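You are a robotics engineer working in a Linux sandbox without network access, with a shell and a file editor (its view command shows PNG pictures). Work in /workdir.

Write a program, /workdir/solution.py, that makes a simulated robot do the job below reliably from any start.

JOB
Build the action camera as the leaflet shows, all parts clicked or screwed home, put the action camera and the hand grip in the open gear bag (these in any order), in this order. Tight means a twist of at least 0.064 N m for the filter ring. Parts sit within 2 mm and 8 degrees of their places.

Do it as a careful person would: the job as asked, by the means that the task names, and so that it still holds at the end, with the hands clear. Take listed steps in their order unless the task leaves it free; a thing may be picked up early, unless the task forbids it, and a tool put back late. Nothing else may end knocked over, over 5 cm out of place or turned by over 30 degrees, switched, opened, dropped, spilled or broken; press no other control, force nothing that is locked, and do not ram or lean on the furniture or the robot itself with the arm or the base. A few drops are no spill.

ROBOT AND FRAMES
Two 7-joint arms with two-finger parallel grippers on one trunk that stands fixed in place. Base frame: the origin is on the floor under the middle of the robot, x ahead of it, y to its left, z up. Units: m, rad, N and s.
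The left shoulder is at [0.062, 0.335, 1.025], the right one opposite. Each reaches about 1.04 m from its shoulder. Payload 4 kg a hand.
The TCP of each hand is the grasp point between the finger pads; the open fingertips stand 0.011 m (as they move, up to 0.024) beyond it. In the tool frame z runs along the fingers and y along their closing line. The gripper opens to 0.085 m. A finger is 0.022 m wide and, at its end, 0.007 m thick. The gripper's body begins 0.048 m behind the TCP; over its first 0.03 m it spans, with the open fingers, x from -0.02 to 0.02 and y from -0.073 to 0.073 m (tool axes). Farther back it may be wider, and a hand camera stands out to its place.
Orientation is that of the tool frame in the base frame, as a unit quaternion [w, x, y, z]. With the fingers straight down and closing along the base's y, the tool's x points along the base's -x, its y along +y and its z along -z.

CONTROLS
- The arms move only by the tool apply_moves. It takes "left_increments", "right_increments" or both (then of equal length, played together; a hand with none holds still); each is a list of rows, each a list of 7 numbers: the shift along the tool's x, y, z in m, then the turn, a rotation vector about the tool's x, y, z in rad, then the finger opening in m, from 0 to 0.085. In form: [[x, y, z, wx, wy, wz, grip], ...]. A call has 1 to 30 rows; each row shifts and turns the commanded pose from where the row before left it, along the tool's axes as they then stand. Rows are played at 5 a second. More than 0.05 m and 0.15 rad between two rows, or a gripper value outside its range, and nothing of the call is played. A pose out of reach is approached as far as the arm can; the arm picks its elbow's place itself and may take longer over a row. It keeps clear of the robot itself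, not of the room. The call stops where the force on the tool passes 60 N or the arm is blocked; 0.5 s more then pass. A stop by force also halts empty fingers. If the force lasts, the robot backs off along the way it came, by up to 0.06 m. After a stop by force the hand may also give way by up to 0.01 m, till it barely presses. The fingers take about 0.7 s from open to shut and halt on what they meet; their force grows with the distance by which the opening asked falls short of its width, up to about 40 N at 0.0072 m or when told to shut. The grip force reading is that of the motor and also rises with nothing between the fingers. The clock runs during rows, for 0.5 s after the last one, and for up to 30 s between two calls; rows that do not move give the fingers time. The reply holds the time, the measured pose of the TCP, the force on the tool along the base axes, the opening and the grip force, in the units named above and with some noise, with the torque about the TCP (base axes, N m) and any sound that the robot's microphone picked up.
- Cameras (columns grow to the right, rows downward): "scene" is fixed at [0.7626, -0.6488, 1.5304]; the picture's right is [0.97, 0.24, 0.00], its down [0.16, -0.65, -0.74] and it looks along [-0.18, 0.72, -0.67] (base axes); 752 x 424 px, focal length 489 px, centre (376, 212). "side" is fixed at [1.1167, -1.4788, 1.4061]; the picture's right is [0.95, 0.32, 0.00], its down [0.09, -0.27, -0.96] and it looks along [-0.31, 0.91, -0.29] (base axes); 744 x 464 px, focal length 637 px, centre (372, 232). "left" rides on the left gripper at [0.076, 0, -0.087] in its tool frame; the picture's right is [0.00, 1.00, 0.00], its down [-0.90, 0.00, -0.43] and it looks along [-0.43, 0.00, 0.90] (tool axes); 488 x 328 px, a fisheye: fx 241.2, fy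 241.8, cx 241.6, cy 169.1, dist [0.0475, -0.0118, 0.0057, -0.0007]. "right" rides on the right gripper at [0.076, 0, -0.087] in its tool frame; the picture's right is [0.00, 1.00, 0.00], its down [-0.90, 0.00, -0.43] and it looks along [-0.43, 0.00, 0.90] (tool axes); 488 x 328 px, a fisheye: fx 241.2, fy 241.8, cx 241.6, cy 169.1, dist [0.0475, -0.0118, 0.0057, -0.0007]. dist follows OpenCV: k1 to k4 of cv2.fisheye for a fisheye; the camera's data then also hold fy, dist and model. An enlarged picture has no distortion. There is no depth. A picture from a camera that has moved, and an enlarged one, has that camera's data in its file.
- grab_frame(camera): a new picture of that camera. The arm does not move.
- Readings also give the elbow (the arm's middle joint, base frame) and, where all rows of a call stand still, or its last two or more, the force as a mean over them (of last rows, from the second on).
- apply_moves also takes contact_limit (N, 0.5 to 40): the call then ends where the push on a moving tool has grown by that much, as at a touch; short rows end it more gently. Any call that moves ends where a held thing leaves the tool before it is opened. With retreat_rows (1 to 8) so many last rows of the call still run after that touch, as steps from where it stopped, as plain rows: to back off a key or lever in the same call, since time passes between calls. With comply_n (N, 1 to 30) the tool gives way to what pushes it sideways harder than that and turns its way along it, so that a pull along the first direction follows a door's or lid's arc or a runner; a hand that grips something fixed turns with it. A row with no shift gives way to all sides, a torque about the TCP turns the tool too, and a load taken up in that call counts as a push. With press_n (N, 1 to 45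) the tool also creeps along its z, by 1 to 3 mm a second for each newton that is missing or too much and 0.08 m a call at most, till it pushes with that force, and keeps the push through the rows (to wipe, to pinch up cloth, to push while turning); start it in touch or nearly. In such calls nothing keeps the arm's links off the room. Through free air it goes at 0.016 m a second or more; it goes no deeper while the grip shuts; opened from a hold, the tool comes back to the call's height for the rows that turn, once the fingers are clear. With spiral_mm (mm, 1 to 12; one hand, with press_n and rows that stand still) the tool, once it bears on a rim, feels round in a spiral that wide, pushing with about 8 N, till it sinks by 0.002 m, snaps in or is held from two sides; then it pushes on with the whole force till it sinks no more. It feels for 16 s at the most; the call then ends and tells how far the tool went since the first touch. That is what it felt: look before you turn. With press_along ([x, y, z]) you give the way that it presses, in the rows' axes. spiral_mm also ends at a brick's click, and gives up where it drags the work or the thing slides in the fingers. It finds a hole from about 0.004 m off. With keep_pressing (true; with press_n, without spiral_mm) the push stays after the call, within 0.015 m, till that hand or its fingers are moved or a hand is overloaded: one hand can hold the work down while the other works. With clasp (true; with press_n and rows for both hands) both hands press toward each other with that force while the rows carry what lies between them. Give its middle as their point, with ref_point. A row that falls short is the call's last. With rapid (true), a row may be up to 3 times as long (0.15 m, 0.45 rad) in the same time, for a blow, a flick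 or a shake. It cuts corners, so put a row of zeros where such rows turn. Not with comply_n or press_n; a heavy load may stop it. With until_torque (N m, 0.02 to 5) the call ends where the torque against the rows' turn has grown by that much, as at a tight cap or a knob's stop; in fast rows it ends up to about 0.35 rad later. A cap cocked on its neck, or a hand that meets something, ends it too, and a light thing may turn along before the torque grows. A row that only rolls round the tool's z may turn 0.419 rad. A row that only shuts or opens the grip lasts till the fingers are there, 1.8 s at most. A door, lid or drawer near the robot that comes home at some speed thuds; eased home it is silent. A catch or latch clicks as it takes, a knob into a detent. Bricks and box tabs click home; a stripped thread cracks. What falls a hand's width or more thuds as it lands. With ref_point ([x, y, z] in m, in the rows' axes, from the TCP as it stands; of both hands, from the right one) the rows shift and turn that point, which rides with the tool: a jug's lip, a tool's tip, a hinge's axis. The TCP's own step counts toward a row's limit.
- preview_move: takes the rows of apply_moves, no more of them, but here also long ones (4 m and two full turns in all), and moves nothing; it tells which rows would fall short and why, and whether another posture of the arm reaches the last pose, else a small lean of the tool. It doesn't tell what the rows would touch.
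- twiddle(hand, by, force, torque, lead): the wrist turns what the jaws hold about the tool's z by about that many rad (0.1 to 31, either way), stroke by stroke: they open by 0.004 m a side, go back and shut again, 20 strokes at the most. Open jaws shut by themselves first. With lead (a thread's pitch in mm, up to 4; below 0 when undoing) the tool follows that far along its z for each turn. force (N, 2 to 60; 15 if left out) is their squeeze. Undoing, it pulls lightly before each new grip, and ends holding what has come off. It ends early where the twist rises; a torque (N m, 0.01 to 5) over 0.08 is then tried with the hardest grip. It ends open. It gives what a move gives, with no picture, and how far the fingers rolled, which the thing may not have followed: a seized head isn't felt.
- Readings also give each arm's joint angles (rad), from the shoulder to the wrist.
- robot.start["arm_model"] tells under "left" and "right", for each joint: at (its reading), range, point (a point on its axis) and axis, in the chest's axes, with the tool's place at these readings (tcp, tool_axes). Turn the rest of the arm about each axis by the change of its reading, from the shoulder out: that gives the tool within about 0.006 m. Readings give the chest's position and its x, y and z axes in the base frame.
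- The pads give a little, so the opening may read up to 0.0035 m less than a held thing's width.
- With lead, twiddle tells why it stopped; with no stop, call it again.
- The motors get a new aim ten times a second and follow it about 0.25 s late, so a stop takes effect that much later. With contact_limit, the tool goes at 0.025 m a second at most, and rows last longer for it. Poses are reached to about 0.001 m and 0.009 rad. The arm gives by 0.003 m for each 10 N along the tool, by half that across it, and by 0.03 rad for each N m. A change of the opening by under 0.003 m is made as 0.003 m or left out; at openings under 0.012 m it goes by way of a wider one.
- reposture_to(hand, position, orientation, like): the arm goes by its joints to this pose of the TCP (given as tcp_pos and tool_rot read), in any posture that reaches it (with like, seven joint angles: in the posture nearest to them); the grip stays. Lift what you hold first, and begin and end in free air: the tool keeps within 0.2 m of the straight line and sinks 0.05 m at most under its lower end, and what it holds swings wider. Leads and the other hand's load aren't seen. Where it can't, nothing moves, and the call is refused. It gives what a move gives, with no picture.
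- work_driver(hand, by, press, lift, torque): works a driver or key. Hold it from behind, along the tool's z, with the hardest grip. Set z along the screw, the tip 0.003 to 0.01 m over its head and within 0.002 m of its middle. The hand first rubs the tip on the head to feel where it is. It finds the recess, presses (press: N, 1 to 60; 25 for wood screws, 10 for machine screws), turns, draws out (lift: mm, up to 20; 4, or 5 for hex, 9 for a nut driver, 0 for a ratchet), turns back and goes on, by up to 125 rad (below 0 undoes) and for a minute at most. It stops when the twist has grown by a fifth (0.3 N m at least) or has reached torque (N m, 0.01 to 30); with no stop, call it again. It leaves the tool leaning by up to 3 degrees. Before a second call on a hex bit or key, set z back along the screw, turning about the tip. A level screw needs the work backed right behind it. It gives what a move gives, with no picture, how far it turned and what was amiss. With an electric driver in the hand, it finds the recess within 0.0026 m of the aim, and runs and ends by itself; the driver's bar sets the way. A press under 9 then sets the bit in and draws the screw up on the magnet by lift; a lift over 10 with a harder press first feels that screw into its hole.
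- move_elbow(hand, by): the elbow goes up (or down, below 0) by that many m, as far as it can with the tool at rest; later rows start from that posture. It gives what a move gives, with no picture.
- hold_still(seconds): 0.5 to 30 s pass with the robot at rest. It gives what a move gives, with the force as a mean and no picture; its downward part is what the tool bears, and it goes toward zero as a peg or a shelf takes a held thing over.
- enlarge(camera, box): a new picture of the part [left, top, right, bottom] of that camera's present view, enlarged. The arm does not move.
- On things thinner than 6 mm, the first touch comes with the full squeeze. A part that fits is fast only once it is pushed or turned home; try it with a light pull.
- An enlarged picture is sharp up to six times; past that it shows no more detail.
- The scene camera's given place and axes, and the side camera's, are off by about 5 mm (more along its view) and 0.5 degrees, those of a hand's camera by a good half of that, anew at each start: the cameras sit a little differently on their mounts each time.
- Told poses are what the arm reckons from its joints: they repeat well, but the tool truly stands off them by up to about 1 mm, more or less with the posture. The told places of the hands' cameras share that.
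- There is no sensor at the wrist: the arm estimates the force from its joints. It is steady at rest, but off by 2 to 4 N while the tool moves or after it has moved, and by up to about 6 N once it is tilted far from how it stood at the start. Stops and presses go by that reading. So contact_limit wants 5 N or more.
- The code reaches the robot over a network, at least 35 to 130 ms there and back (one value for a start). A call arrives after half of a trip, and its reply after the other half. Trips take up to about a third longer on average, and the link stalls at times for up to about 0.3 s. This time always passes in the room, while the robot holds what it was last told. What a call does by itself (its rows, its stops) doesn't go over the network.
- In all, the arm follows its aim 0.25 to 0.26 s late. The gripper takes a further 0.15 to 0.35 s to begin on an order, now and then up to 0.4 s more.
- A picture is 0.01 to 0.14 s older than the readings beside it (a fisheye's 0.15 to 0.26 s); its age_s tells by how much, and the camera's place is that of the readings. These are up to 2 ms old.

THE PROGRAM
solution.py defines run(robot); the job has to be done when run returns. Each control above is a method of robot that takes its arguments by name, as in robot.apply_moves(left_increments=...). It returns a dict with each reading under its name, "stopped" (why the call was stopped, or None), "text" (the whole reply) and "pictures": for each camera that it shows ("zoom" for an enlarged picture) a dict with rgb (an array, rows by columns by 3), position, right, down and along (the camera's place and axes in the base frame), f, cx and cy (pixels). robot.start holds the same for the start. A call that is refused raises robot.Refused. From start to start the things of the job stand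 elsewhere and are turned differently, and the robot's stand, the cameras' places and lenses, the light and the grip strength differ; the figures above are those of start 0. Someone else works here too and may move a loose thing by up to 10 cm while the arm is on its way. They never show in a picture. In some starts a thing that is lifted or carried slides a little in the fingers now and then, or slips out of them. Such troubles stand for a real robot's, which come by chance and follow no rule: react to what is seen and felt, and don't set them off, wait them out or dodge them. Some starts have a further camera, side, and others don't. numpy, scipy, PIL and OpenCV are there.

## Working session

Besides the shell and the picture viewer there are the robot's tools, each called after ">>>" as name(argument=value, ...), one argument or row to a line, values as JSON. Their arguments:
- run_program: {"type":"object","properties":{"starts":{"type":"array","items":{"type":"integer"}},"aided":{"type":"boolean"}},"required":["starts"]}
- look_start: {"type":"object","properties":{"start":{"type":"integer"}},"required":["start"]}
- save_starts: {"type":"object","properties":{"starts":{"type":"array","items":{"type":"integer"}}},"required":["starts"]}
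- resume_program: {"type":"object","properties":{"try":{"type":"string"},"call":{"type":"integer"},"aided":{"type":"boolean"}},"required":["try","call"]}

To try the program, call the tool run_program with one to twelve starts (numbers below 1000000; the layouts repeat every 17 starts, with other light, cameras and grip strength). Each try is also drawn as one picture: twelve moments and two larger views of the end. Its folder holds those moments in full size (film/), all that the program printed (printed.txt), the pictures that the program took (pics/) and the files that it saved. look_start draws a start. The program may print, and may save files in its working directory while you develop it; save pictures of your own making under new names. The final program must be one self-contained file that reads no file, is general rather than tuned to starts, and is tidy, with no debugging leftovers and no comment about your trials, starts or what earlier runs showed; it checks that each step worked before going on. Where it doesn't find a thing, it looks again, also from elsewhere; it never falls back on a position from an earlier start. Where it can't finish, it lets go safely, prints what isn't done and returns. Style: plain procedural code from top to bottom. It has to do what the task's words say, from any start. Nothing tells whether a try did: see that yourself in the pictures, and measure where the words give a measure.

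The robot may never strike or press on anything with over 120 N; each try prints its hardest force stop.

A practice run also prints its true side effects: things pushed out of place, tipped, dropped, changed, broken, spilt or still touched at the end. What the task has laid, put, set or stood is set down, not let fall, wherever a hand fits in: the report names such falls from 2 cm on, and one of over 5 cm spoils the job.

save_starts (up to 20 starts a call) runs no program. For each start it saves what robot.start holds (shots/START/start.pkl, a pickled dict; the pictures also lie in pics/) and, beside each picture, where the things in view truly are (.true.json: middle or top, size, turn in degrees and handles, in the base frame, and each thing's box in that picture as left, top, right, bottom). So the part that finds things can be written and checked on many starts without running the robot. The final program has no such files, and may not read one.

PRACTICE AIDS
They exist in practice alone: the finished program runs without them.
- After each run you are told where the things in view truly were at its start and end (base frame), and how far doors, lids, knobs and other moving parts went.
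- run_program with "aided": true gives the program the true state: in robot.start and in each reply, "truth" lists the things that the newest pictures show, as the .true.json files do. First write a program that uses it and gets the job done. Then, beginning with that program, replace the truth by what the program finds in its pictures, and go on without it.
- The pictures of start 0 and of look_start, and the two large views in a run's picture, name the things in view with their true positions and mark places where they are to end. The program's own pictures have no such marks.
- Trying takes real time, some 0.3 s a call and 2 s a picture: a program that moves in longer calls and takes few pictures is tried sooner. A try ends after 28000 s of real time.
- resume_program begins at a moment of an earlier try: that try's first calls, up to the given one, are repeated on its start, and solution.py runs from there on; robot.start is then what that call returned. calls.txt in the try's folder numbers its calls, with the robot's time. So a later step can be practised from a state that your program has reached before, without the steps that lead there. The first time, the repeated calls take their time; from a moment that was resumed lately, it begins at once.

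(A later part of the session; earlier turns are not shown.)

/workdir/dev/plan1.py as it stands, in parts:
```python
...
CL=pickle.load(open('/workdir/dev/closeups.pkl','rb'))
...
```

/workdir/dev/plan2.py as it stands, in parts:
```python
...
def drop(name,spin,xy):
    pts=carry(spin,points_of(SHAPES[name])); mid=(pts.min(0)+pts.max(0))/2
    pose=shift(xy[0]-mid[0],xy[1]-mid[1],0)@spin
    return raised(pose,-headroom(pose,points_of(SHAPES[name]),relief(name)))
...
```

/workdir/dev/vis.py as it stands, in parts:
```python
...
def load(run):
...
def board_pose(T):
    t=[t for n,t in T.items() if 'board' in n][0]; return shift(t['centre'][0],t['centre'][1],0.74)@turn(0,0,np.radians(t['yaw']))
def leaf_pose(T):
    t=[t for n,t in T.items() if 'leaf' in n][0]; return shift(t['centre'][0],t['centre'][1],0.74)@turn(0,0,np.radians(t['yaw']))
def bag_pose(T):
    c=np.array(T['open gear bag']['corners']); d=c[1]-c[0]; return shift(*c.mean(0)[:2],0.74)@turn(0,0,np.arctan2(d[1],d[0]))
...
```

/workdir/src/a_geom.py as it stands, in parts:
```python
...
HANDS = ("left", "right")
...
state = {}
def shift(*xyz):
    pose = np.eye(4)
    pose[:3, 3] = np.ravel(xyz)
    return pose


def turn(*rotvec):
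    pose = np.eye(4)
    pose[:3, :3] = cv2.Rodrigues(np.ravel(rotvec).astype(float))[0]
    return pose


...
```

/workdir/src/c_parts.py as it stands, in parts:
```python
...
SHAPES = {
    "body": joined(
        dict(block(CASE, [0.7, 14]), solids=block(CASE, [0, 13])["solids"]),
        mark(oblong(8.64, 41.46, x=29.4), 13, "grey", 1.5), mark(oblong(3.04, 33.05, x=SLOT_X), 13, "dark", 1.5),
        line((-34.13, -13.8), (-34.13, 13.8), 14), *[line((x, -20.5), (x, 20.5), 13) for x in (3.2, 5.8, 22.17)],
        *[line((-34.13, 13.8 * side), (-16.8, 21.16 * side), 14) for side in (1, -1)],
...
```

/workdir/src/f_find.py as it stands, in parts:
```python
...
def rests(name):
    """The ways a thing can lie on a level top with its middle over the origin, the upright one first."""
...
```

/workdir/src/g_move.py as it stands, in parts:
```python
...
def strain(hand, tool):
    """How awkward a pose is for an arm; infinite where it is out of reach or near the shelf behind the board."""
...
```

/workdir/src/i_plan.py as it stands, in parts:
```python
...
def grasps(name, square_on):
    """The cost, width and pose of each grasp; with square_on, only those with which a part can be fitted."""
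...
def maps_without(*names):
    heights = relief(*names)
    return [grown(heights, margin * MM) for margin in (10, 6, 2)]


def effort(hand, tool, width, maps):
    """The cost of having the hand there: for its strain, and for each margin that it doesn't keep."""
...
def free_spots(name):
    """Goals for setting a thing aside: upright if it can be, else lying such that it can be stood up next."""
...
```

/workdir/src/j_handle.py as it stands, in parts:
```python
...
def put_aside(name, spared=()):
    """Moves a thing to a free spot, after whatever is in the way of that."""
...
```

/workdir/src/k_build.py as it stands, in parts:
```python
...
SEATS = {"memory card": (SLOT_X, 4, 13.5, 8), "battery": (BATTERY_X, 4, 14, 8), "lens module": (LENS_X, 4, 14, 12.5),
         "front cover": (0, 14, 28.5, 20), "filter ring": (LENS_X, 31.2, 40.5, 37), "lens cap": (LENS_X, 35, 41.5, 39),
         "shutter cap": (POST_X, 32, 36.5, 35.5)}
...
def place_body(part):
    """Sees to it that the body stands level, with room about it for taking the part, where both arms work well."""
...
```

```bash
cd /workdir/src; cat k_build.py l_job.py ../dev/layer.py ../dev/plan2.py
```

```text
# ---------------------------------------------------------------- building

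# The leaflet's order. For each part, in mm from the body's foot: its place along the body, its height when home,
# the height from which on it has to be in line, and that below which it has found its way in.
SEATS = {"memory card": (SLOT_X, 4, 13.5, 8), "battery": (BATTERY_X, 4, 14, 8), "lens module": (LENS_X, 4, 14, 12.5),
         "front cover": (0, 14, 28.5, 20), "filter ring": (LENS_X, 31.2, 40.5, 37), "lens cap": (LENS_X, 35, 41.5, 39),
         "shutter cap": (POST_X, 32, 36.5, 35.5)}
# For the parts that snap in, in mm: the height of the face that is pressed, and the opening of the fingers on it.
SNAPS = {"lens module": (24, 26), "front cover": (17, 30), "lens cap": (10, 0), "shutter cap": (9, 0)}
# Where to aim, along the tool's x and y in mm, as long as a part bears on a rim.
SIDESTEPS = ((0, 0), (0, 0), (0, 0.4), (0, -0.4), (0.5, 0), (-0.5, 0), (0, 0), (0.4, 0.6), (-0.4, -0.6), (-0.4, 0.6), (0.4, -0.6))


def seats(name):
    x, z = SEATS[name][:2]
    count = 12 if name in ROUND else SAME.get(name, 1)
    return [(0, state["at"]["body"] @ shift(x * MM, 0, z * MM) @ turn(0, 0, 2 * np.pi * k / count)) for k in range(count)]


def place_body(part):
    """Sees to it that the body stands level, with room about it for taking the part, where both arms work well."""
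    for _ in range(3):
        body, costs = state["at"]["body"], -grown(-spot_costs("body", part), 8 * MM)
        if body[2, 2] > 0.999 and costs[cells_of(body[:3, 3])] < costs.min() + (2.5 if state["fitted"] else 0.8):
            return
        put_aside("body")


def height_in_body():
    return (inverse(state["at"]["body"]) @ held_pose())[2, 3] / MM


def tool_for(seat, height, x=0, y=0):
    """The tool pose that holds the part over its seat at this height, and aside along the tool's x and y, all in mm."""
    return state["at"]["body"] @ raised(seat, height * MM - seat[2, 3]) @ inverse(state["grip"]) @ shift(x * MM, y * MM, 0)


def press(*forces):
    """Presses along the fingers with one force after the other, till something snaps."""
    for force in forces:
        if not state["snapped"]:
            follow([aim()] * 6, press_n=force)


def measure_both(picture, reach=4 * MM, sure=None):
    """Corrects the places of the held part and of the body; tells whether the body shows."""
    if not measure_grip(picture):
        raise Mishap(f"the {state['held']} isn't to be seen in the fingers")
    return (sure and measure("body", past_load(picture), sure=sure)) or measure("body", past_load(picture), reach)


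def hover(name, seat):
    """Brings the held part near its seat, with the body in view, and measures both."""
    for _ in range(3):
        if strain(state["hand"], tool_for(seat, 56)) == np.inf:
            break
        travel(tool_for(seat, 56, -radius_of(name) / MM - 15))
        if measure_both(photograph((held_pose()[:3, 3] + middle_of(placed("body"))) / 2, radius_of(name) / 2 + 0.05), 8 * MM):
            return
        locate("body")
    raise Mishap("the body isn't where it was seen")


def hook_cover(side):
    """Lowers one long wall of the cover beside the parts, draws the body along by it, and so levels the cover over them."""
    wall = shift(0, side * 21.1 * MM, 0)
    steps = ((-0.8, 1.6, 31, 0.12), (-0.8, 1.6, 25.5, 0.12), (-0.8, -1, 25.5, 0.12), (-0.8, -2, 25.5, 0), (0, -1.5, 25.5, 0))
    tools = [state["at"]["body"] @ shift(x * MM, side * y * MM, z * MM) @ wall @ turn(-side * tilt, 0, 0) @ inverse(state["grip"] @ wall)
             for x, y, z, tilt in steps]
    settle(tools[0])
    if follow([pose for a, b in zip(tools, tools[1:]) for pose in between(state["hand"], a, b, 2 * MM, 0.025)], contact_limit=8):
        return False
    state["at"]["body"] = state["at"]["body"] @ shift(0, -side * 1.5 * MM, 0)
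    return True


def insert(name, seat):
    """Lines the held part up with its seat, given in the body's frame, pushes it in and lets it go."""
    _, home, entry, inside_at = SEATS[name]
    hover(name, seat)
    straight(tool_for(seat, 56))
    if straight(tool_for(seat, entry + 4), 5 * MM, contact_limit=8):
        raise Mishap(f"the {name} met something on its way down")
    state["snapped"] = False
    for attempt, sidestep in enumerate(SIDESTEPS):
        if not measure_both(photograph((held_pose()[:3, 3] + middle_of(placed("body"))) / 2, 0.046), sure=0.5 * MM):
            raise Mishap("the body isn't where it was seen")
        idle = push()
        if name != "front cover":
            settle(tool_for(seat, entry + 2, *sidestep), (0.35 if name == "memory card" else 0.6) * MM)
        if name != "front cover" or hook_cover((-1) ** attempt):
            straight(tool_for(seat, home - 3, *sidestep), 2 * MM, contact_limit=6)
            press(10)
        if height_in_body() < inside_at:
            if name in SNAPS:
                press(18)
            ease_off(idle)
            return release()
        ease_off(idle)
        straight(raised(aim(), (entry + 4 - height_in_body()) * MM), 5 * MM)
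        settle(tool_for(seat, entry + 4))
    raise Mishap(f"the {name} doesn't go in")


def over_seat(name, opening, tips, roll=None):
    """The tool pose with its fingertips so many mm above the fitted part's foot, at the least strain or at this roll."""
    seat = state["at"]["body"] @ state["fitted"][name]
    place = shift(*seat[:2, 3], seat[2, 3] + tips * MM + fingertip(opening))
    if roll is not None:
        x, y, _ = place[:3, 3] - SHOULDER[state["hand"]]
        return place @ fingers_down(np.arctan2(y, x) + np.pi + roll)
    yaws = np.arctan2(seat[1, 0], seat[0, 0]) + np.arange(0, 2 * np.pi, np.pi / 6 if name in ROUND else np.pi)
    return min((place @ fingers_down(yaw) for yaw in yaws), key=lambda tool: strain(state["hand"], tool))


def dress_body(name, gap):
    """Lets the body's shape show the part last put in, so many mm above its home."""
    part = moved(raised(state["fitted"][name], gap * MM), SHAPES[name])
    state["shapes"]["body"] = exposed(joined(state["bare"], part, overlap=0))


def gap_of(name):
    """How many mm the part last put in stands above its home; where it isn't there, it counts as loose again."""
    picture, seat, bare = photograph(middle_of(placed("body")), 0.052), state["fitted"][name], state["bare"]
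    # The body is sought with the part at home, and without all that the part may hide wherever it stands.
    swept = [solid for gap in (0, 7) for solid in moved(raised(seat, gap * MM), SHAPES[name])["solids"]]
    state["shapes"]["body"] = exposed(dict(bare, solids=bare["solids"] + swept))
    sightings = [sighting("body", picture, 8 * MM)]
    dress_body(name, 0)
    body, share = max(*sightings, sighting("body", picture, 8 * MM), key=lambda sighting: sighting[1])
    if share < FOUND:
        raise Mishap("the body isn't where it was seen")
    state["at"]["body"], seat = body, body @ seat
    doubt = np.array([0.4 * MM, 0.4 * MM, 2 * MM, 0.01, 0.01, 0.01])
    fits = [refine(SHAPES[name], raised(seat, gap * MM), picture, doubt, moved(body, bare)["solids"]) for gap in np.arange(0, 9, 1.5)]
    pose, share = max(fits, key=lambda fit: fit[1] - 0.02 * abs(fit[0] - seat)[2, 3] / MM)
    if share < FOUND:
        del state["fitted"][name]
        state["shapes"]["body"] = bare
        raise Mishap(f"the {name} isn't in its place")
    gap = (pose - seat)[2, 3] / MM
    dress_body(name, max(gap, 0))
    return gap


def snap_home(name):
    """Presses the part down with the fingertips till it has snapped in."""
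    face, opening = SNAPS[name][0], SNAPS[name][1] * MM
    for attempt in range(4):
        gap = gap_of(name)
        if gap < (1.2 if state["snapped"] else 0.6 if attempt else -np.inf):
            return
        state["snapped"] = False
        travel(over_seat(name, opening, face + gap + 16), opening)
        straight(over_seat(name, opening, face - 4), 3 * MM, contact_limit=6)
        press(18, 26, 33, 39, 45)
        state["opening"] = opening_for(GRIPS[name][0][0] * MM)
        straight(raised(aim(), 0.04), 0.01)
    raise Mishap(f"the {name} doesn't snap in")


def body_turn(picture, most):
    """How far the body has turned clockwise about the lens, up to most; its place is corrected."""
    before, shape = state["at"]["body"], state["shapes"]["body"]
    lens = shift(LENS_X * MM, 0, 0)
    starts = np.array([shift(x, y, 0) @ before @ lens @ turn(0, 0, -angle) @ inverse(lens)
                       for angle in np.arange(-0.1, most + 0.1, 0.05) for x, y in square(4 * MM, 2 * MM)])
    state["at"]["body"] = search(shape, starts, [picture], 2 * MM, FLAT * 0.1, 6)[0]
    if not measure("body", picture, 2 * MM):
        raise Mishap("the body isn't where it was seen")
    return -rotvec_of(inverse(before) @ state["at"]["body"])[2]


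def twist(name, strokes):
    """Grips the ring anew and turns it stroke by stroke; tells whether it took the body round with it.
    The hand presses meanwhile, so that the body holds still up to well over the twist that is asked for."""
    width, roll = GRIPS[name][0][0] * MM, sum(strokes) / 2
    travel(over_seat(name, width, 35, roll), opening_for(width))
    gap_of(name)
    tool = over_seat(name, width, 5.5, roll)
    straight(raised(tool, 0.02))
    if straight(raised(tool, 3 * MM), 5 * MM, contact_limit=8):
        raise Mishap(f"the fingers met something on the way to the {name}")
    settle(tool)
    idle, state["snapped"] = push(), False
    set_fingers(0)
    if abs(reading("gripper_width") - width) > 3.5 * MM:
        raise Mishap(f"the fingers missed the {name}")
    press(15)
    for stroke in strokes:
        follow([aim() @ turn(0, 0, angle) for angle in np.linspace(0, stroke, 13)[1:]], press_n=15)
        turned = body_turn(photograph(middle_of(placed("body")), 0.055), stroke) > 0.15
        if turned:
            break
    ease_off(idle)
    set_fingers(opening_for(width))
    straight(raised(aim(), 0.03), 0.01)
    return turned


def screw_home(name):
    """Screws the ring down. A short stroke proves it tight: there the fingertips can't have slid down to rub on the cover."""
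    for _ in range(9):
        if twist(name, [1.7] * 3) and twist(name, [0.6]) and gap_of(name) < 1.2:
            return
    raise Mishap(f"the {name} doesn't screw down")


def fit(name):
    """Puts a part in its place, unless it is there already, and makes it fast."""
    locate("body")
    if name in state["fitted"]:
        travel(over_seat(name, OPEN, 50), OPEN)
    else:
        place_body(name)
        goal = fetch(name, seats, square_on=True)
        seat = inverse(state["at"]["body"]) @ goal
        insert(name, seat)
        del state["at"][name]
        state["fitted"][name], state["bare"] = seat, state["shapes"]["body"]
        dress_body(name, 0)
    if name in SNAPS:
        snap_home(name)
    elif name == "filter ring":
        screw_home(name)
    elif gap_of(name) > 1.8:
        raise Mishap(f"the {name} doesn't sit in its place")
    dress_body(name, 0)


# ---------------------------------------------------------------- packing

def locate_bag():
    picture = look_at("bag", 0.36, 0.17)
    known = state["at"]["bag"]
    starts = spread("bag", np.eye(4), known[:2, 3] + square(0.12, 0.015), np.full(GRID.shape[:2], TABLE), 0.15)
    pose, score = search(SHAPES["bag"], starts, [masked(picture, solids_but("bag", *state["packed"]), 2 * MM)], 0.008, FLAT * 0.3, finest=0.6 * MM)
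    if score < 0.05:
        raise Mishap("the bag isn't where it was seen")
    state["at"].update({name: shift((pose - known)[:3, 3]) @ state["at"][name] for name in state["packed"]}, bag=pose)


def bag_spots(name):
    """Goals on the bag's floor: for the camera across its middle, for the hand grip beside that."""
    bag, heights = state["at"]["bag"], grown(relief(name), 6 * MM)
    if name == "body":
        places = [(x, y, z, side * np.pi / 2) for x in (-6, 0, 6) for y in (-6, 0, 6) for z in (0, 6, 12) for side in (1, -1)]
    else:
        places = [(x, y, z, 0) for x in (-52, -46, 46, 52) for y in (-12, 0, 12) for z in (0, 4, 8)]
    goals = [(0.25 * z + 0.02 * abs(y), bag @ shift(x * MM, y * MM, (z + 1) * MM) @ turn(0, 0, yaw)) for x, y, z, yaw in places]
    return [(cost, goal) for cost, goal in goals if headroom(goal, points_of(state["shapes"][name]), heights) > -2 * MM]


def in_bag(name):
    points = carry(inverse(state["at"]["bag"]), points_of(placed(name)))
    return (abs(points) < (0.083, 0.058, 0.122)).all()


def pack(name):
    locate_bag()
    if name in state["at"] and in_bag(name):
        locate(name)
    if name not in state["at"] or not in_bag(name):
        set_down(fetch(name, bag_spots), 0.14)
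        straight(within_reach(raised(aim(), 0.085)))
        straight(shift(-0.17 * backward()) @ aim())
    if not in_bag(name):
        raise Mishap(f"the {name} isn't in the bag")
    state["packed"].append(name)


# ---------------------------------------------------------------- the job

def recover():
    """Frees the hand and lifts it clear."""
    if state["held"]:
        straight(raised(aim(), 0.02))
        if not measure_grip(look_at_load()):
            # It hangs askew, and perhaps lower.
            state["grip"] = shift(0, 0, 0.018) @ state["grip"]
        goals = free_spots(state["held"])
        set_down(min(goals, key=lambda goal: goal[0] + strain(state["hand"], goal[1] @ inverse(state["grip"])))[1])
    elif tcp()[2, 3] < TABLE + 0.2:
        set_fingers(min(reading("gripper_width") + 0.01, OPEN))
        straight(raised(aim(), 0.04))


def run(robot):
    state.update(robot=robot, reading=robot.start, opening=OPEN, held=None, snapped=False, at={}, tint={},
                 aim={}, offset={}, calibrated=[], fitted={}, packed=[], mount={hand: MOUNT for hand in HANDS},
                 shapes=dict(SHAPES, **{"memory card": CARD_IN_HOLDER}))
    for hand in reversed(HANDS):
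        state["hand"] = hand
        state["aim"][hand] = tcp()
        state["offset"][hand] = (told_camera(robot.start["pictures"][hand]) @ inverse(MOUNT) - tcp())[:3, 3]
    use("right")
    work(robot, [(fit, name) for name in SEATS] + [(pack, "body"), (pack, "hand grip")])


def work(robot, steps):
    mishaps, mapped = 0, False
    while steps and mishaps < 6:
        step, name = steps[0]
        try:
            if not mapped:
                recover()
                survey()
            step(name)
            steps, mishaps, mapped = steps[1:], 0, True
        except (Mishap, robot.Refused) as mishap:
            print(f"{name}: {mishap}")
            mishaps, mapped = mishaps + 1, False
    try:
        if steps:
            recover()
        travel(parking(), OPEN)
    except (Mishap, robot.Refused) as mishap:
        print(mishap)
    print("not done: " + ", ".join(f"{step.__name__} the {name}" for step, name in steps) if steps else "done")


# ================================================================ development only
import resource, pickle, time, sys, traceback
np.set_printoptions(precision=2, suppress=True, linewidth=200)
DEV = dict(calls=0, pics=0, fits=[], meta=[], truth={}, depth=0)
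LOGF = open('log.txt', 'w')
TRUE = {'body': 'action camera', 'battery': 'camera battery'}
def log(*a):
    print(f"[{DEV['calls']}] {state['reading']['time']:.0f}s" + ' ' * DEV['depth'], *a, file=LOGF, flush=True)
def brief(v):
    if isinstance(v, np.ndarray) and v.shape == (4, 4):
        return f"<{v[0,3]*1e3:.1f},{v[1,3]*1e3:.1f},{v[2,3]*1e3:.1f} y{np.degrees(np.arctan2(v[1,0],v[0,0])):.1f} t{np.degrees(np.arccos(min(abs(v[2,2]),1))):.1f}>"
    if isinstance(v, dict): return f"pic{v.get('n')}"
    if isinstance(v, (list, tuple)): return '[' + ','.join(brief(x) for x in v[:4]) + ']'
    if isinstance(v, (float, np.floating)): return f"{v:.3f}"
    return getattr(v, '__name__', str(v))[:40]
_ask = ask
def ask(method, **arguments):
    DEV['calls'] += 1
    try: r = _ask(method, **arguments)
    except state['robot'].Refused as e:
        log('REFUSED', method, e); raise
    if 'left_tcp_pos' in r:
        j = np.array(reading('joint angles')); DEV.setdefault('joints', []).append((DEV['calls'], state['hand'], j, tcp()))
        if abs(j[4]) > 1.4 or j[5] < 0.3 or abs(j[6]) > 2.7 or method == 'reposture_to': log('JOINTS', method, state['hand'], j, np.array(posture(state['hand'], tcp())))
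    for t in r.get('truth') or []:
        old = DEV['truth'].get(t['name']); DEV['truth'][t['name']] = t
        if old and np.linalg.norm(np.subtract(old['centre'], t['centre'])) > 0.006 and t['name'] not in [TRUE.get(n, n) for n in (state['held'], *state['fitted'])]:
            log('TRUTH moved', t['name'], old['centre'], '->', t['centre'], t.get('yaw'), t.get('tilt'))
    extra = [l[:160] for l in r['text'].split('\n') if l and not l.startswith(('left_', 'right_', 'chest', 'time', 'right joints')) and 'as much as was asked' not in l and 'joints allow' not in l]
    if method != 'enlarge' and extra: log('TEXT', extra)
    if 'press_n' in arguments or 'contact_limit' in arguments:
        log('press %s' % arguments['press_n'] if 'press_n' in arguments else 'guard' + (' STOP' if r['stopped'] else ''), brief(tcp()), 'F', reading('ft_force'), 'Tz', reading('ft_torque')[2], 'w', reading('gripper_width'),
            'in body %s' % ((inverse(state['at']['body']) @ held_pose())[:3, 3] * 1e3) if state['held'] and 'body' in state['at'] else '')
    return r
_photograph = photograph
def photograph(*a):
    p = _photograph(*a); DEV['pics'] += 1; p['n'] = DEV['pics']
    DEV['meta'].append(dict({k: p[k] for k in ('n', 'hand', 'tool', 'f', 'centre')}, w=reading('gripper_width'), tint=state['tint'].get(p['hand']), truth=dict(DEV['truth']),
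        state={k: (dict(v) if isinstance(v, dict) else list(v) if isinstance(v, list) else v) for k, v in state.items() if k not in ('robot', 'reading')}))
    return p
_refine = refine
def refine(shape, pose, picture, doubt, others=()):
    out, share = _refine(shape, pose, picture, doubt, others)
    DEV['fits'].append(dict(n=picture['n'], by=sys._getframe(1).f_code.co_name, shape=shape, pose=out, start=pose, share=share, tool=picture['tool'], blinds=[*picture['blinds'], *others], mount=state['mount'][picture['hand']]))
    DEV.setdefault('shares', []).append(round(float(share), 2))
    return out, share
def traced(name):
    f = globals()[name]
    def g(*a, **k):
        big = name in ('fit', 'pack', 'survey', 'put_aside', 'insert', 'screw_home', 'set_down', 'recover', 'pick')
        if name in ('fit', 'pack'):
            pickle.dump(({k: v for k, v in state.items() if k not in ('robot', 'reading')}), open(f"state_{DEV['calls']}.pkl", 'wb'))
        if big: log('>', name, *[brief(x) for x in a]); DEV['depth'] += 1
        c0 = DEV['calls']; DEV['shares'] = []; t0 = time.process_time()
        before = state['grip'] if name == 'measure_grip' else state['at'].get(a[0]) if name == 'measure' else None
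        try: r = f(*a, **k)
        except Mishap as m:
            if big: log('MISHAP', m)
            raise
        finally: DEV['depth'] -= big
        note = ''
        if name == 'measure_grip':
            d = state['grip'] @ inverse(before); note = f"d={(state['grip']-before)[:3,3]*1e3} r={np.degrees(rotvec_of(d))}"
        if name == 'measure': note = brief(state['at'][a[0]]) + f" d={(state['at'][a[0]]-before)[:3,3]*1e3}"
        if name == 'locate':
            t = DEV['truth'].get(TRUE.get(a[0], a[0])); note = brief(state['at'][a[0]]) + (f" true {t['centre']} {t['yaw']} {t['tilt']}" if t else '')
        if name == 'locate_bag': note = brief(state['at']['bag']) + str(DEV['truth'].get('open gear bag', {}).get('centre'))
        if name == 'survey': note = ' '.join(f"{n}{brief(p)}" for n, p in state['at'].items())
        if name == 'calibrate':
            e = inverse(MOUNT) @ state['mount'][state['hand']]; note = f"{e[:3,3]*1e3} {np.degrees(rotvec_of(e))}"
        if name == 'settle':
            e = inverse(a[0]) @ tcp(); log('settle', (e[:3, 3] * 1e3).round(2), np.degrees(rotvec_of(e)).round(2), 'calls', DEV['calls'] - c0); return r
        if not big or name == 'survey': log(name, *[brief(x) for x in a[:1 if name == 'sits' else 2]], '=', brief(r) if r is not None else '', note, DEV['shares'] or '', f"{time.process_time()-t0:.1f}s")
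        return r
    g.__name__ = name; globals()[name] = g
for _n in ('fit', 'pack', 'survey', 'put_aside', 'insert', 'screw_home', 'set_down', 'recover', 'pick', 'locate', 'locate_bag', 'measure', 'measure_grip', 'gap_of', 'twist', 'hook_cover', 'body_turn', 'calibrate', 'find_part', 'find_furniture', 'settle'): traced(_n)
_pick, _follow, RND = pick, follow, np.random.default_rng()
def pick(name, *a):
    r = _pick(name, *a)
    if r and INJECT and DEV.get('slips', 0) < 3 and RND.random() < INJECT.get(name, INJECT['*']) * 0.3 ** DEV.get('slips ' + name, 0):
        DEV['slip'] = 1 if RND.random() < 0.85 else 2
    else: DEV['slip'] = 0
    return r
def follow(poses, **o):
    if state['held'] and DEV.get('slip') and not o and (len(poses) > 7 or (DEV['slip'] == 1 and sys._getframe(2).f_code.co_name == 'insert')):
        DEV['slip'] -= 1
        if not DEV['slip']:
            name = state['held']; k = int(RND.integers(1, max(len(poses) - 3, 2)))
            DEV['slips'] = DEV.get('slips', 0) + 1; DEV['slips ' + name] = DEV.get('slips ' + name, 0) + 1
            _follow(poses[:k])
            log('INJECT', name, k, len(poses), brief(held_pose())); print('INJECT', name, brief(held_pose()))
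            state['opening'] = opening_for(state['width']); play([aim()] * 3 + list(poses[k:k + 2]))
            state['opening'] = 0; play([aim()] * 4); check_hold()
            raise Mishap(f"the {name} has shifted in the fingers")
    return _follow(poses, **o)
_run = run
def run(robot):
    try:
        if RESUME:
            state.update(pickle.load(open(RESUME, 'rb')), robot=robot, reading=robot.start)
            robot.start['pictures'] = {h: dict(cx=241.6, cy=169.1, f=241.2, dist=[0.0475], rgb=np.zeros((328, 488, 3))) for h in HANDS}
            ask('hold_still', seconds=0.5)
            steps = [(fit, n) for n in SEATS if n not in state['fitted']] + [(pack, n) for n in ('body', 'hand grip') if n not in state['packed']]
            real = survey
            globals().update(survey=lambda: globals().update(survey=real))
            work(robot, steps)
        else: _run(robot)
    except Exception:
        print(traceback.format_exc()[-1500:])
    finally:
        pickle.dump((DEV['meta'], DEV['fits']), open('fits.pkl', 'wb')); pickle.dump(DEV.get('joints'), open('joints.pkl', 'wb')); print('calls', DEV['calls'], 'pics', DEV['pics'], 'time', state['reading']['time'], 'cpu %.0f' % time.process_time(), 'rss', resource.getrusage(resource.RUSAGE_SELF).ru_maxrss // 1024)
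import sys,re
src_=open('/workdir/dev/plan1.py').read()
exec(src_[:src_.index('for run in RUNS')])
rng=np.random.default_rng(int(sys.argv[1]))
def drop(name,spin,xy):
    pts=carry(spin,points_of(SHAPES[name])); mid=(pts.min(0)+pts.max(0))/2
    pose=shift(xy[0]-mid[0],xy[1]-mid[1],0)@spin
    return raised(pose,-headroom(pose,points_of(SHAPES[name]),relief(name)))
for run in RUNS[int(sys.argv[1]):int(sys.argv[2])]:
    REC,T=pickle.load(open(run+'/rec.pkl','rb'))
    for name,k in (('memory card',1),('memory card',1),('memory card',2),('battery',1),('lens module',1),('shutter cap',1)):
        LOG=[]; t0=time.time()
        state.update(hand='right',held=None,fitted={},packed=[],shapes=dict(SHAPES))
        state['at']={'board':board_pose(T),'leaflet':leaf_pose(T)@shift(0,-0.096,0),'bag':bag_pose(T),**CL[run[-2:]]}
        state['at']['holder']=state['at']['memory card']
        for n in list(SEATS)[:list(SEATS).index(name)]: del state['at'][n]
        try:
            place_body(name); LOG=[]
            u=rng.random(); xy=state['at'][name][:2,3]*u+(1-u)*state['at']['body'][:2,3]+rng.normal(0,0.02,2)
            state['at'][name]=drop(name,turn(0,0,rng.uniform(0,6.3))@rests(name)[k],xy); z=state['at'][name][2,3]
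            goal=fetch(name,seats,square_on=True)
        except Mishap as m: LOG.append('FAIL '+str(m))
        print(int(run[-2:])%17,name[-4:],k,f'{z:.3f}',' | '.join(re.sub(r'\(.*,','(',l) for l in LOG),f'{time.time()-t0:.0f}s',flush=True)
```

```bash
cd /workdir/dev; cat plan1.py; cat ed.py; cat stats.py; cat see.py; cat /tmp/a.txt | head -60
```

```text
import sys,glob,json,time
for _f in sorted(glob.glob('/workdir/src/[a-l]_*.py')): exec(compile(open(_f).read(),_f,'exec'))
import pickle
np.set_printoptions(precision=3,suppress=True,linewidth=200)
exec(open('/workdir/dev/vis.py').read().split('def cpose')[0].split('for _f')[0])
src=open('/workdir/dev/vis.py').read(); exec(src[src.index('def true_pose'):src.index('def overlay')]); exec(src[src.index('TRUE='):src.index('def tint_of')])
CL=pickle.load(open('/workdir/dev/closeups.pkl','rb'))
def locate(name): pass
def locate_bag(): pass
def pick(name,hand,width,grasp):
    state['hand']=hand; t=state['at'][name]@grasp; state.update(held=name,width=width,grip=inverse(grasp)); pose=state['at'].pop(name)
    if name=='memory card' and 'holder' not in state['at']: state['at']['holder']=pose; state['shapes'][name]=SHAPES[name]
    maps=[grown(relief(),m*MM) for m in(10,6,2)]
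    LOG.append(f"{name.split()[-1][:4]}:{hand[0]} b{np.arccos(-grasp[2,2]):.1f} e{effort(hand,t,width,maps):.1f}"); return True
def tcp(): return np.eye(4)
state['grip']=np.eye(4)
def set_down(goal,rise=0.05):
    maps=[grown(relief(),m*MM) for m in(10,6,2)]
    LOG[-1]+=f">({goal[0,3]:.2f},{goal[1,3]:.2f},{goal[2,3]:.3f}{'L' if goal[2,2]<.7 else ''}) e{effort(state['hand'],goal@inverse(state['grip']),state['width'],maps):.1f}"
    state['at'][state['held']]=goal; state['held']=None
for run in RUNS[int(sys.argv[1]):int(sys.argv[2])]:
    REC,T=pickle.load(open(run+'/rec.pkl','rb')); LOG=[]; t0=time.time()
    state.update(hand='right',held=None,holder=None,fitted={},packed=[],shapes=dict(SHAPES, **{"memory card": joined(SHAPES["holder"], SHAPES["memory card"])}))
    state['at']={'board':board_pose(T),'leaflet':leaf_pose(T)@shift(0,-0.096,0),'bag':bag_pose(T),**CL[run[-2:]]}
    try:
        for name in SEATS:
            place_body(name); goal=fetch(name,seats,square_on=True); set_down(goal); LOG[-1]=LOG[-1].split('>')[0]+'>'+LOG[-1].split()[-1]
            del state['at'][name]; state['fitted'][name]=None
            state['shapes']['body']=exposed(joined(state['shapes']['body'],moved(inverse(state['at']['body'])@goal,SHAPES[name]),overlap=0))
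        for name in('body','hand grip'):
            set_down(fetch(name,bag_spots)); state['packed'].append(name)
    except Mishap as m: LOG.append('FAIL '+str(m))
    print(int(run[-2:])%17,' | '.join(LOG),f'{time.time()-t0:.0f}s',flush=True)
def edit(p,*pairs):
    s=open(p).read()
    for a,b in pairs:
        assert s.count(a)==1,(p,a,s.count(a))
        s=s.replace(a,b)
    open(p,'w').write(s)
def cut(p,a,b,new=''):
    s=open(p).read(); i=s.index(a); j=s.index(b,i) if b else len(s)
    open(p,'w').write(s[:i]+new+s[j:])
import sys,glob,re,collections
for d in sorted(glob.glob(f'/workdir/runs/{sys.argv[1]}_*'), key=lambda d:int(d.split('start')[1])):
    L=open(d+'/log.txt').read().split('\n')
    tries=collections.OrderedDict(); cur=None; aside=[]; mish=[]; low=[]
    for l in L:
        m=re.search(r'> insert (\w+ ?\w*)',l)
        if m: cur=m.group(1).strip(); tries[cur]=tries.get(cur,-1)
        if re.search(r'> (fit|pack|screw_home|recover)',l): cur=None
        if cur and 'measure_grip' in l: tries[cur]+=1
        m=re.search(r'> put_aside ([a-z ]+)',l)
        if m: aside.append(m.group(1).strip().split()[-1])
        m=re.search(r'^\[(\d+)\].*MISHAP (.*)',l)
        if m and (not mish or mish[-1][1]!=m.group(2)): mish.append((m.group(1),m.group(2)))
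    s=int(d.split('start')[1])
    print(s,f'L{s%17}',' '.join(f"{k.split()[-1][:4]}{v}" for k,v in tries.items() if v!=1),'| aside',','.join(aside),'|',mish[:3], 'reach' if any('out of reach' in l for l in L) else '', open(d+'/printed.txt').read().strip().split('\n')[-2][:30])
# usage: see.py run out cols size n[:by] ...   overlays the last fit of each kind on picture n
import sys,pickle,glob,cv2,numpy as np
sys.path.insert(0,'/workdir/dev')
from mont import mont
for _f in sorted(glob.glob('/workdir/src/[a-f]_*.py')): exec(compile(open(_f).read(),_f,'exec'))
def loadrun(run):
    d=glob.glob(f'/workdir/runs/{run}*')[0]
    meta,fits=pickle.load(open(d+'/fits.pkl','rb'))
    files=sorted(glob.glob(d+'/pics/*_zoom.png'),key=lambda f:int(f.split('/')[-1].split('_')[0]))
    return d,meta,fits,files
def picture_of(meta,files,n):
    m=meta[n-1]; rgb=cv2.imread(files[n-1])[...,::-1]
    tint=m['tint'] if m['tint'] is not None else np.float32(1)
    return dict(m,rgb=rgb,image=(cv2.GaussianBlur(rgb.astype(np.float32),(0,0),0.7)/tint).astype(np.float32),blinds=[],free=np.ones(rgb.shape[:2],bool))
def draw(pic,fits,s=2,gamma=0.6):
    im=np.ascontiguousarray((255*(pic['rgb']/255.)**gamma).astype('uint8')[...,::-1]); im=cv2.resize(im,None,fx=s,fy=s,interpolation=cv2.INTER_CUBIC)
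    for f in fits:
        cam=f['tool']@f['mount']; view=inverse(cam)@f['pose']; e=visible_edges(f['shape'],inverse(view)[:3,3])
        e=e[~hidden(carry(f['pose'],e[:,:3]),cam[:3,3],f['blinds'],0.0005)]
        u=pixels(pic,carry(view,e[:,:3])); k=inside(pic,u,0); e=e[k]; u=u[k]
        if not len(u): continue
        n=unit(pixels(pic,carry(view,e[:,:3]+MM*e[:,3:6]))-u)[:,::-1]*(1,-1)
        o,t=edge_offsets(pic,u,n,1.0)
        for q,tt in zip(u,t): cv2.circle(im,tuple(int(v) for v in np.round(((q+.5)*s-.5)*16)),20,(0,255,0) if tt>0.4 else (0,0,255),-1,cv2.LINE_AA,4)
    cv2.putText(im,f"{pic['n']} "+' '.join(f"{f['by']} {f['share']:.2f}" for f in fits),(5,22),0,0.7,(0,255,255),2)
    return im
if __name__=='__main__':
    d,meta,fits,files=loadrun(sys.argv[1]); ims=[]
    for a in sys.argv[4:]:
        n=int(a.rstrip('-')); best={}
        for f in fits:
            if f['n']==n and not a.endswith('-') and (f['by'] not in best or f['share']>best[f['by']]['share']): best[f['by']]=f
        ims.append(draw(picture_of(meta,files,n),list(best.values())))
    mont(ims,'/tmp/v.png',int(sys.argv[2]),(int(sys.argv[3]),)*2)
0 card 1 0.759 card:l b1.0 e1.5>(0.749) e1.3 | card:r b0.0 e0.2 6s
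0 card 1 0.759 card:l b1.0 e0.6>(0.749) e1.0 | card:l b0.0 e0.0 6s
0 card 2 0.765 card:r b1.0 e2.0>(0.749) e1.0 | card:r b0.0 e0.1 5s
0 tery 1 0.757 batt:l b1.6 e0.1>(0.757L) e0.0 | batt:l b1.0 e0.3>(0.749) e1.3 | batt:r b0.0 e0.1 12s
0 dule 1 0.767 modu:r b0.8 e0.8>(0.749) e0.7 | modu:r b0.0 e0.3 5s
0  cap 1 0.768 cap:l b1.0 e0.9>(0.753) e1.0 | cap:r b0.0 e0.0 6s
1 card 1 0.750 card:l b1.6 e1.0>(0.750L) e0.4 | card:r b1.0 e0.6>(0.749) e1.0 | card:r b0.0 e0.0 6s
1 card 1 0.750 card:r b0.8 e0.9>(0.749) e0.7 | card:r b0.0 e0.0 4s
1 card 2 0.778 card:l b1.0 e1.8>(0.749) e1.0 | card:l b0.0 e0.1 5s
1 tery 1 0.757 batt:r b0.8 e0.9>(0.749) e0.7 | batt:r b0.0 e0.1 5s
1 dule 1 0.767 modu:r b1.0 e1.2>(0.749) e1.0 | modu:r b0.0 e0.1 5s
1  cap 1 0.756 cap:l b0.8 e2.7>(0.753) e0.7 | cap:l b0.0 e0.0 7s
2 card 1 0.764 card:r b0.8 e0.7>(0.749) e0.9 | card:r b0.0 e0.0 3s
2 card 1 0.774 card:r b1.6 e0.4>(0.750L) e0.3 | card:r b1.0 e0.3>(0.749) e1.5 | card:r b0.0 e0.0 5s
2 card 2 0.765 card:r b1.0 e1.2>(0.749) e1.0 | card:r b0.0 e0.1 3s
2 tery 1 0.757 batt:r b1.6 e0.0>(0.757L) e0.0 | batt:r b1.6 e0.0>(0.757L) e0.0 | batt:r b1.6 e0.0>(0.757L) e0.0 | batt:r b1.6 e0.0>(0.757L) e0.0 | batt:r b1.6 e0.0>(0.757L) e0.0 | FAIL the battery can't be got at 17s
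2 dule 1 0.767 modu:r b1.0 e0.7>(0.749) e1.4 | modu:r b0.0 e0.1 3s
2  cap 1 0.770 cap:l b0.8 e1.5>(0.753) e0.9 | cap:l b0.0 e0.0 5s
3 card 1 0.774 card:l b1.6 e1.6>(0.750L) e0.4 | card:r b0.8 e0.6>(0.749) e1.3 | card:r b0.0 e0.0 8s
3 card 1 0.759 card:l b1.6 e0.4>(0.750L) e0.4 | card:r b1.0 e0.6>(0.749) e1.4 | card:r b0.0 e0.0 8s
3 card 2 0.789 card:r b1.6 e0.5>(0.765L) e0.4 | card:l b0.8 e0.9>(0.749) e0.7 | card:r b0.0 e0.0 7s
3 tery 1 0.757 batt:r b1.6 e1.2>(0.757L) e0.0 | batt:l b1.0 e0.6>(0.749) e1.0 | batt:r b0.0 e0.0 10s
3 dule 1 0.767 modu:r b0.8 e2.2>(0.749) e0.8 | modu:r b0.0 e0.1 5s
3  cap 1 0.756 cap:r b1.0 e1.5>(0.753) e1.7 | cap:r b0.0 e0.0 8s
4 card 1 0.750 card:l b1.0 e0.7>(0.749) e1.0 | card:r b0.0 e0.1 3s
4 card 1 0.750 card:r b1.6 e0.8>(0.750L) e0.4 | card:l b0.8 e0.8>(0.749) e0.9 | card:r b0.0 e0.1 6s
4 card 2 0.765 card:r b1.6 e0.4>(0.765L) e0.0 | card:l b1.0 e0.6>(0.749) e1.0 | card:r b0.0 e0.0 7s
4 tery 1 0.757 modu:r b0.2 e0.1>(0.749) e0.0 | batt:r b1.6 e0.1>(0.757L) e0.1 | batt:r b1.0 e0.6>(0.749) e1.0 | batt:r b0.0 e0.1 13s
4 dule 1 0.767 modu:r b1.6 e0.1>(0.767L) e0.0 | modu:l b0.6 e1.5>(0.749) e0.6 | modu:r b0.0 e0.0 6s
4  cap 1 0.756 cap:r b1.0 e0.8>(0.753) e1.0 | cap:r b0.0 e0.0 6s
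5 card 1 0.759 card:l b2.1 e0.3>(0.750L) e0.3 | card:l b2.1 e0.3>(0.750L) e0.3 | card:l b2.1 e0.3>(0.750L) e0.3 | card:l b2.1 e0.3>(0.750L) e0.3 | card:l b2.1 e0.3>(0.750L) e0.3 | FAIL the memory card can't be got at 14s
5 card 1 0.750 card:r b1.6 e0.4>(0.750L) e0.3 | card:r b1.6 e0.3>(0.750L) e0.4 | card:r b1.6 e0.4>(0.750L) e0.3 | card:r b1.6 e0.3>(0.750L) e0.4 | card:r b1.6 e0.4>(0.750L) e0.3 | FAIL the memory card can't be got at 11s
5 card 2 0.765 card:l b1.0 e1.5>(0.765L) e0.3 | card:r b0.6 e1.0>(0.749) e0.6 | card:r b0.0 e0.1 6s
5 tery 1 0.757 batt:r b1.6 e1.2>(0.757L) e0.0 | batt:r b1.6 e0.0>(0.757L) e0.0 | batt:r b1.6 e0.0>(0.757L) e0.0 | batt:r b1.6 e0.0>(0.757L) e0.0 | batt:r b1.6 e0.0>(0.757L) e0.0 | FAIL the battery can't be got at 19s
5 dule 1 0.780 modu:r b0.6 e1.0>(0.749) e0.6 | modu:r b0.0 e0.1 3s
5  cap 1 0.769 cap:l b0.8 e1.6>(0.753) e0.9 | cap:l b0.0 e0.0 4s
6 card 1 0.750 card:l b1.6 e0.4>(0.750L) e1.7 | card:r b1.0 e0.4>(0.749) e1.3 | card:r b0.0 e0.5 8s
6 card 1 0.750 card:r b2.1 e1.6>(0.750L) e0.8 | card:l b1.0 e0.5>(0.749) e1.0 | card:r b0.0 e0.1 7s
6 card 2 0.765 card:l b0.8 e0.9>(0.749) e0.9 | card:r b0.0 e0.0 5s
6 tery 1 0.770 batt:l b1.0 e0.5>(0.749) e1.0 | batt:r b0.0 e0.0 5s
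6 dule 1 0.767 modu:r b1.0 e0.6>(0.749) e1.0 | modu:r b0.0 e0.1 5s
6  cap 1 0.756 body:r b0.0 e0.0>(0.749) e0.0 | cap:r b0.8 e2.5>(0.753) e0.7 | cap:r b0.0 e0.0 12s
7 card 1 0.759 card:r b1.0 e0.6>(0.749) e1.0 | card:r b0.0 e0.0 2s
7 card 1 0.759 card:r b1.0 e0.7>(0.749) e1.0 | card:r b0.0 e0.0 3s
7 card 2 0.765 card:r b1.0 e0.6>(0.749) e1.0 | card:r b0.0 e0.1 2s
7 tery 1 0.757 batt:r b1.0 e0.7>(0.749) e1.0 | batt:r b0.0 e0.1 3s
7 dule 1 0.767 modu:r b0.8 e1.8>(0.749) e0.9 | modu:r b0.0 e0.1 2s
7  cap 1 0.756 cap:l b1.0 e0.5>(0.753) e2.3 | cap:l b0.0 e0.0 3s
8 card 1 0.763 card:r b1.6 e0.5>(0.750L) e0.4 | card:l b1.0 e0.5>(0.749) e1.0 | card:r b0.0 e0.1 5s
8 card 1 0.763 card:l b1.0 e1.6>(0.749) e1.0 | card:r b0.0 e0.1 3s
8 card 2 0.778 card:r b1.0 e0.6>(0.749) e1.3 | card:r b0.0 e0.1 3s
8 tery 1 0.770 batt:r b1.6 e0.0>(0.757L) e0.0 | batt:l b0.8 e0.9>(0.749) e0.7 | batt:r b0.0 e0.0 6s
8 dule 1 0.767 modu:r b1.0 e1.7>(0.749) e1.0 | modu:r b0.0 e0.1 3s
8  cap 1 0.756 cap:r b1.6 e0.6>(0.756L) e0.0 | cap:l b0.8 e0.9>(0.753) e0.7 | cap:r b0.0 e0.0 7s
```

```bash
cd /workdir/dev; cat > plan3.py <<'E'
import sys,re
src_=open('/workdir/dev/plan2.py').read()
exec(src_[:src_.index('for run in RUNS[int')])
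run=RUNS[int(sys.argv[1])]; name=sys.argv[2]
REC,T=pickle.load(open(run+'/rec.pkl','rb')); LOG=[]
state.update(hand='right',held=None,fitted={},packed=[],shapes=dict(SHAPES))
state['at']={'board':board_pose(T),'leaflet':leaf_pose(T)@shift(0,-0.096,0),'bag':bag_pose(T),**CL[run[-2:]]}
state['at']['holder']=state['at']['memory card']
for n in list(SEATS)[:list(SEATS).index(name)]: del state['at'][n]
place_body(name)
print({n:p[:3,3] for n,p in state['at'].items()})
for yaw in np.arange(0,6.2,1.0):
    LOG=[]
    xy=(state['at'][name][:2,3]+state['at']['body'][:2,3])/2
    state['at'][name]=drop(name,turn(0,0,yaw)@rests(name)[1],xy)
    for _ in range(2):
        goals=free_spots(name); maps=maps_without(name)
        print('spots',{tuple(g[:2,3].round(2)) for c,g in goals[:192]},'lying min',min(c for c,g in goals[192:]) if len(goals)>192 else None)
        for hand in HANDS:
            for c,w,g in grasps(name,False):
                e=effort(hand,state['at'][name]@g,w,maps)
                if e<np.inf and -0.85<g[2,2]<-0.5:
                    print('  ',hand,w,round(np.arccos(-g[2,2]),2),round(e,1),'goal',min(round(cc+effort(hand,gg@g,w,maps),1) for cc,gg in goals[:192]), 'strain only',min(round(strain(hand,gg@g),1) for cc,gg in goals[:192]))
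        put_aside(name); print(LOG[-1])
        if state['at'][name][2,2]>.9: break
E
python3 plan3.py 2 battery 2>&1 | cut -c1-330 | head -70
```

```text
{'board': array([ 0.4 , -0.05,  0.74]), 'leaflet': array([ 0.628, -0.149,  0.74 ]), 'bag': array([0.71 , 0.185, 0.74 ]), 'battery': array([0.392, 0.087, 0.749]), 'lens module': array([0.476, 0.023, 0.749]), 'hand grip': array([0.55 , 0.128, 0.74 ]), 'body': array([ 0.363, -0.054,  0.75 ]), 'front cover': array([ 0.418, -0.207,  
spots {(np.float64(0.35), np.float64(0.15)), (np.float64(0.37), np.float64(0.06)), (np.float64(0.37), np.float64(0.12)), (np.float64(0.42), np.float64(0.15)), (np.float64(0.39), np.float64(0.14)), (np.float64(0.37), np.float64(0.03)), (np.float64(0.4), np.float64(0.02)), (np.float64(0.36), np.float64(0.09))} lying min 10.3576313
   left 0.0404 0.8 0.7 goal inf strain only inf
   left 0.0404 1.0 0.3 goal inf strain only inf
   left 0.0404 1.0 0.3 goal inf strain only inf
   right 0.0404 0.8 1.0 goal 1.1 strain only 0.9
   right 0.0404 1.0 0.3 goal 1.7 strain only 1.4
   right 0.0404 1.0 0.3 goal 1.7 strain only 1.4
batt:r b1.0 e0.3>(0.42,0.15,0.749) e1.4
spots {(np.float64(0.36), np.float64(0.06)), (np.float64(0.38), np.float64(0.03)), (np.float64(0.37), np.float64(0.12)), (np.float64(0.42), np.float64(0.15)), (np.float64(0.36), np.float64(0.14)), (np.float64(0.39), np.float64(0.14)), (np.float64(0.35), np.float64(0.03)), (np.float64(0.36), np.float64(0.09))} lying min 10.337011
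   left 0.0404 0.8 0.6 goal inf strain only inf
   left 0.0404 1.0 0.4 goal inf strain only inf
   left 0.0404 1.0 0.4 goal inf strain only inf
   right 0.0404 1.0 1.2 goal 1.6 strain only 1.4
   right 0.0404 1.0 1.2 goal 1.7 strain only 1.4
batt:r b1.0 e1.2>(0.42,0.15,0.749) e1.4
spots {(np.float64(0.39), np.float64(0.13)), (np.float64(0.36), np.float64(0.08)), (np.float64(0.36), np.float64(0.14)), (np.float64(0.36), np.float64(0.02)), (np.float64(0.37), np.float64(0.05)), (np.float64(0.39), np.float64(0.03)), (np.float64(0.42), np.float64(0.15)), (np.float64(0.37), np.float64(0.11))} lying min 10.357170
   right 0.0404 1.0 0.7 goal 1.6 strain only 1.4
   right 0.0404 1.0 0.7 goal 1.6 strain only 1.4
batt:r b1.0 e0.7>(0.42,0.15,0.749) e1.4
spots {(np.float64(0.36), np.float64(0.08)), (np.float64(0.36), np.float64(0.14)), (np.float64(0.39), np.float64(0.14)), (np.float64(0.36), np.float64(0.02)), (np.float64(0.37), np.float64(0.05)), (np.float64(0.39), np.float64(0.03)), (np.float64(0.42), np.float64(0.15)), (np.float64(0.37), np.float64(0.11))} lying min 10.368638
batt:r b1.6 e0.1>(0.39,0.04,0.757L) e0.0
spots {(np.float64(0.36), np.float64(0.08)), (np.float64(0.36), np.float64(0.14)), (np.float64(0.39), np.float64(0.14)), (np.float64(0.36), np.float64(0.02)), (np.float64(0.37), np.float64(0.05)), (np.float64(0.39), np.float64(0.03)), (np.float64(0.42), np.float64(0.15)), (np.float64(0.37), np.float64(0.11))} lying min 10.350983
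   left 0.0404 0.8 0.6 goal inf strain only inf
   left 0.0404 1.0 0.3 goal inf strain only inf
   left 0.0404 1.0 0.3 goal inf strain only inf
batt:r b1.6 e0.0>(0.39,0.04,0.757L) e0.0
spots {(np.float64(0.36), np.float64(0.15)), (np.float64(0.37), np.float64(0.06)), (np.float64(0.43), np.float64(0.15)), (np.float64(0.37), np.float64(0.09)), (np.float64(0.4), np.float64(0.14)), (np.float64(0.36), np.float64(0.03)), (np.float64(0.39), np.float64(0.02)), (np.float64(0.38), np.float64(0.12))} lying min 10.3814576
batt:l b2.4 e1.8>(0.38,0.02,0.757L) e0.6
spots {(np.float64(0.36), np.float64(0.15)), (np.float64(0.37), np.float64(0.06)), (np.float64(0.43), np.float64(0.15)), (np.float64(0.4), np.float64(0.14)), (np.float64(0.36), np.float64(0.03)), (np.float64(0.39), np.float64(0.03)), (np.float64(0.38), np.float64(0.12)), (np.float64(0.36), np.float64(0.09))} lying min 10.3452603
   left 0.0404 1.0 0.3 goal inf strain only inf
   left 0.0404 1.0 0.3 goal inf strain only inf
   right 0.0404 1.0 0.9 goal 1.5 strain only 1.3
   right 0.0404 1.0 0.9 goal 1.5 strain only 1.3
batt:r b1.0 e0.9>(0.40,0.14,0.749) e1.3
spots {(np.float64(0.37), np.float64(0.06)), (np.float64(0.38), np.float64(0.03)), (np.float64(0.37), np.float64(0.12)), (np.float64(0.42), np.float64(0.15)), (np.float64(0.36), np.float64(0.14)), (np.float64(0.39), np.float64(0.14)), (np.float64(0.35), np.float64(0.03)), (np.float64(0.36), np.float64(0.09))} lying min 10.342028
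   left 0.0404 0.8 0.8 goal inf strain only inf
   left 0.0404 1.0 0.3 goal inf strain only inf
   left 0.0404 1.0 0.3 goal inf strain only inf
batt:r b1.6 e0.0>(0.38,0.07,0.757L) e0.0
spots {(np.float64(0.36), np.float64(0.15)), (np.float64(0.37), np.float64(0.1)), (np.float64(0.43), np.float64(0.15)), (np.float64(0.4), np.float64(0.14)), (np.float64(0.38), np.float64(0.04)), (np.float64(0.4), np.float64(0.02)), (np.float64(0.37), np.float64(0.07)), (np.float64(0.38), np.float64(0.12))} lying min 10.342513709
   left 0.0404 0.8 0.6 goal inf strain only inf
   left 0.0404 1.0 0.3 goal inf strain only inf
   left 0.0404 1.0 0.3 goal inf strain only inf
batt:r b1.6 e0.0>(0.37,0.08,0.757L) e0.0
spots {(np.float64(0.36), np.float64(0.06)), (np.float64(0.37), np.float64(0.12)), (np.float64(0.42), np.float64(0.15)), (np.float64(0.36), np.float64(0.14)), (np.float64(0.39), np.float64(0.14)), (np.float64(0.36), np.float64(0.03)), (np.float64(0.39), np.float64(0.02)), (np.float64(0.36), np.float64(0.09))} lying min 10.364517
   left 0.0404 1.0 0.7 goal inf strain only inf
   right 0.0404 1.0 0.7 goal 1.7 strain only 1.3
batt:r b1.0 e0.7>(0.42,0.15,0.749) e1.4
```

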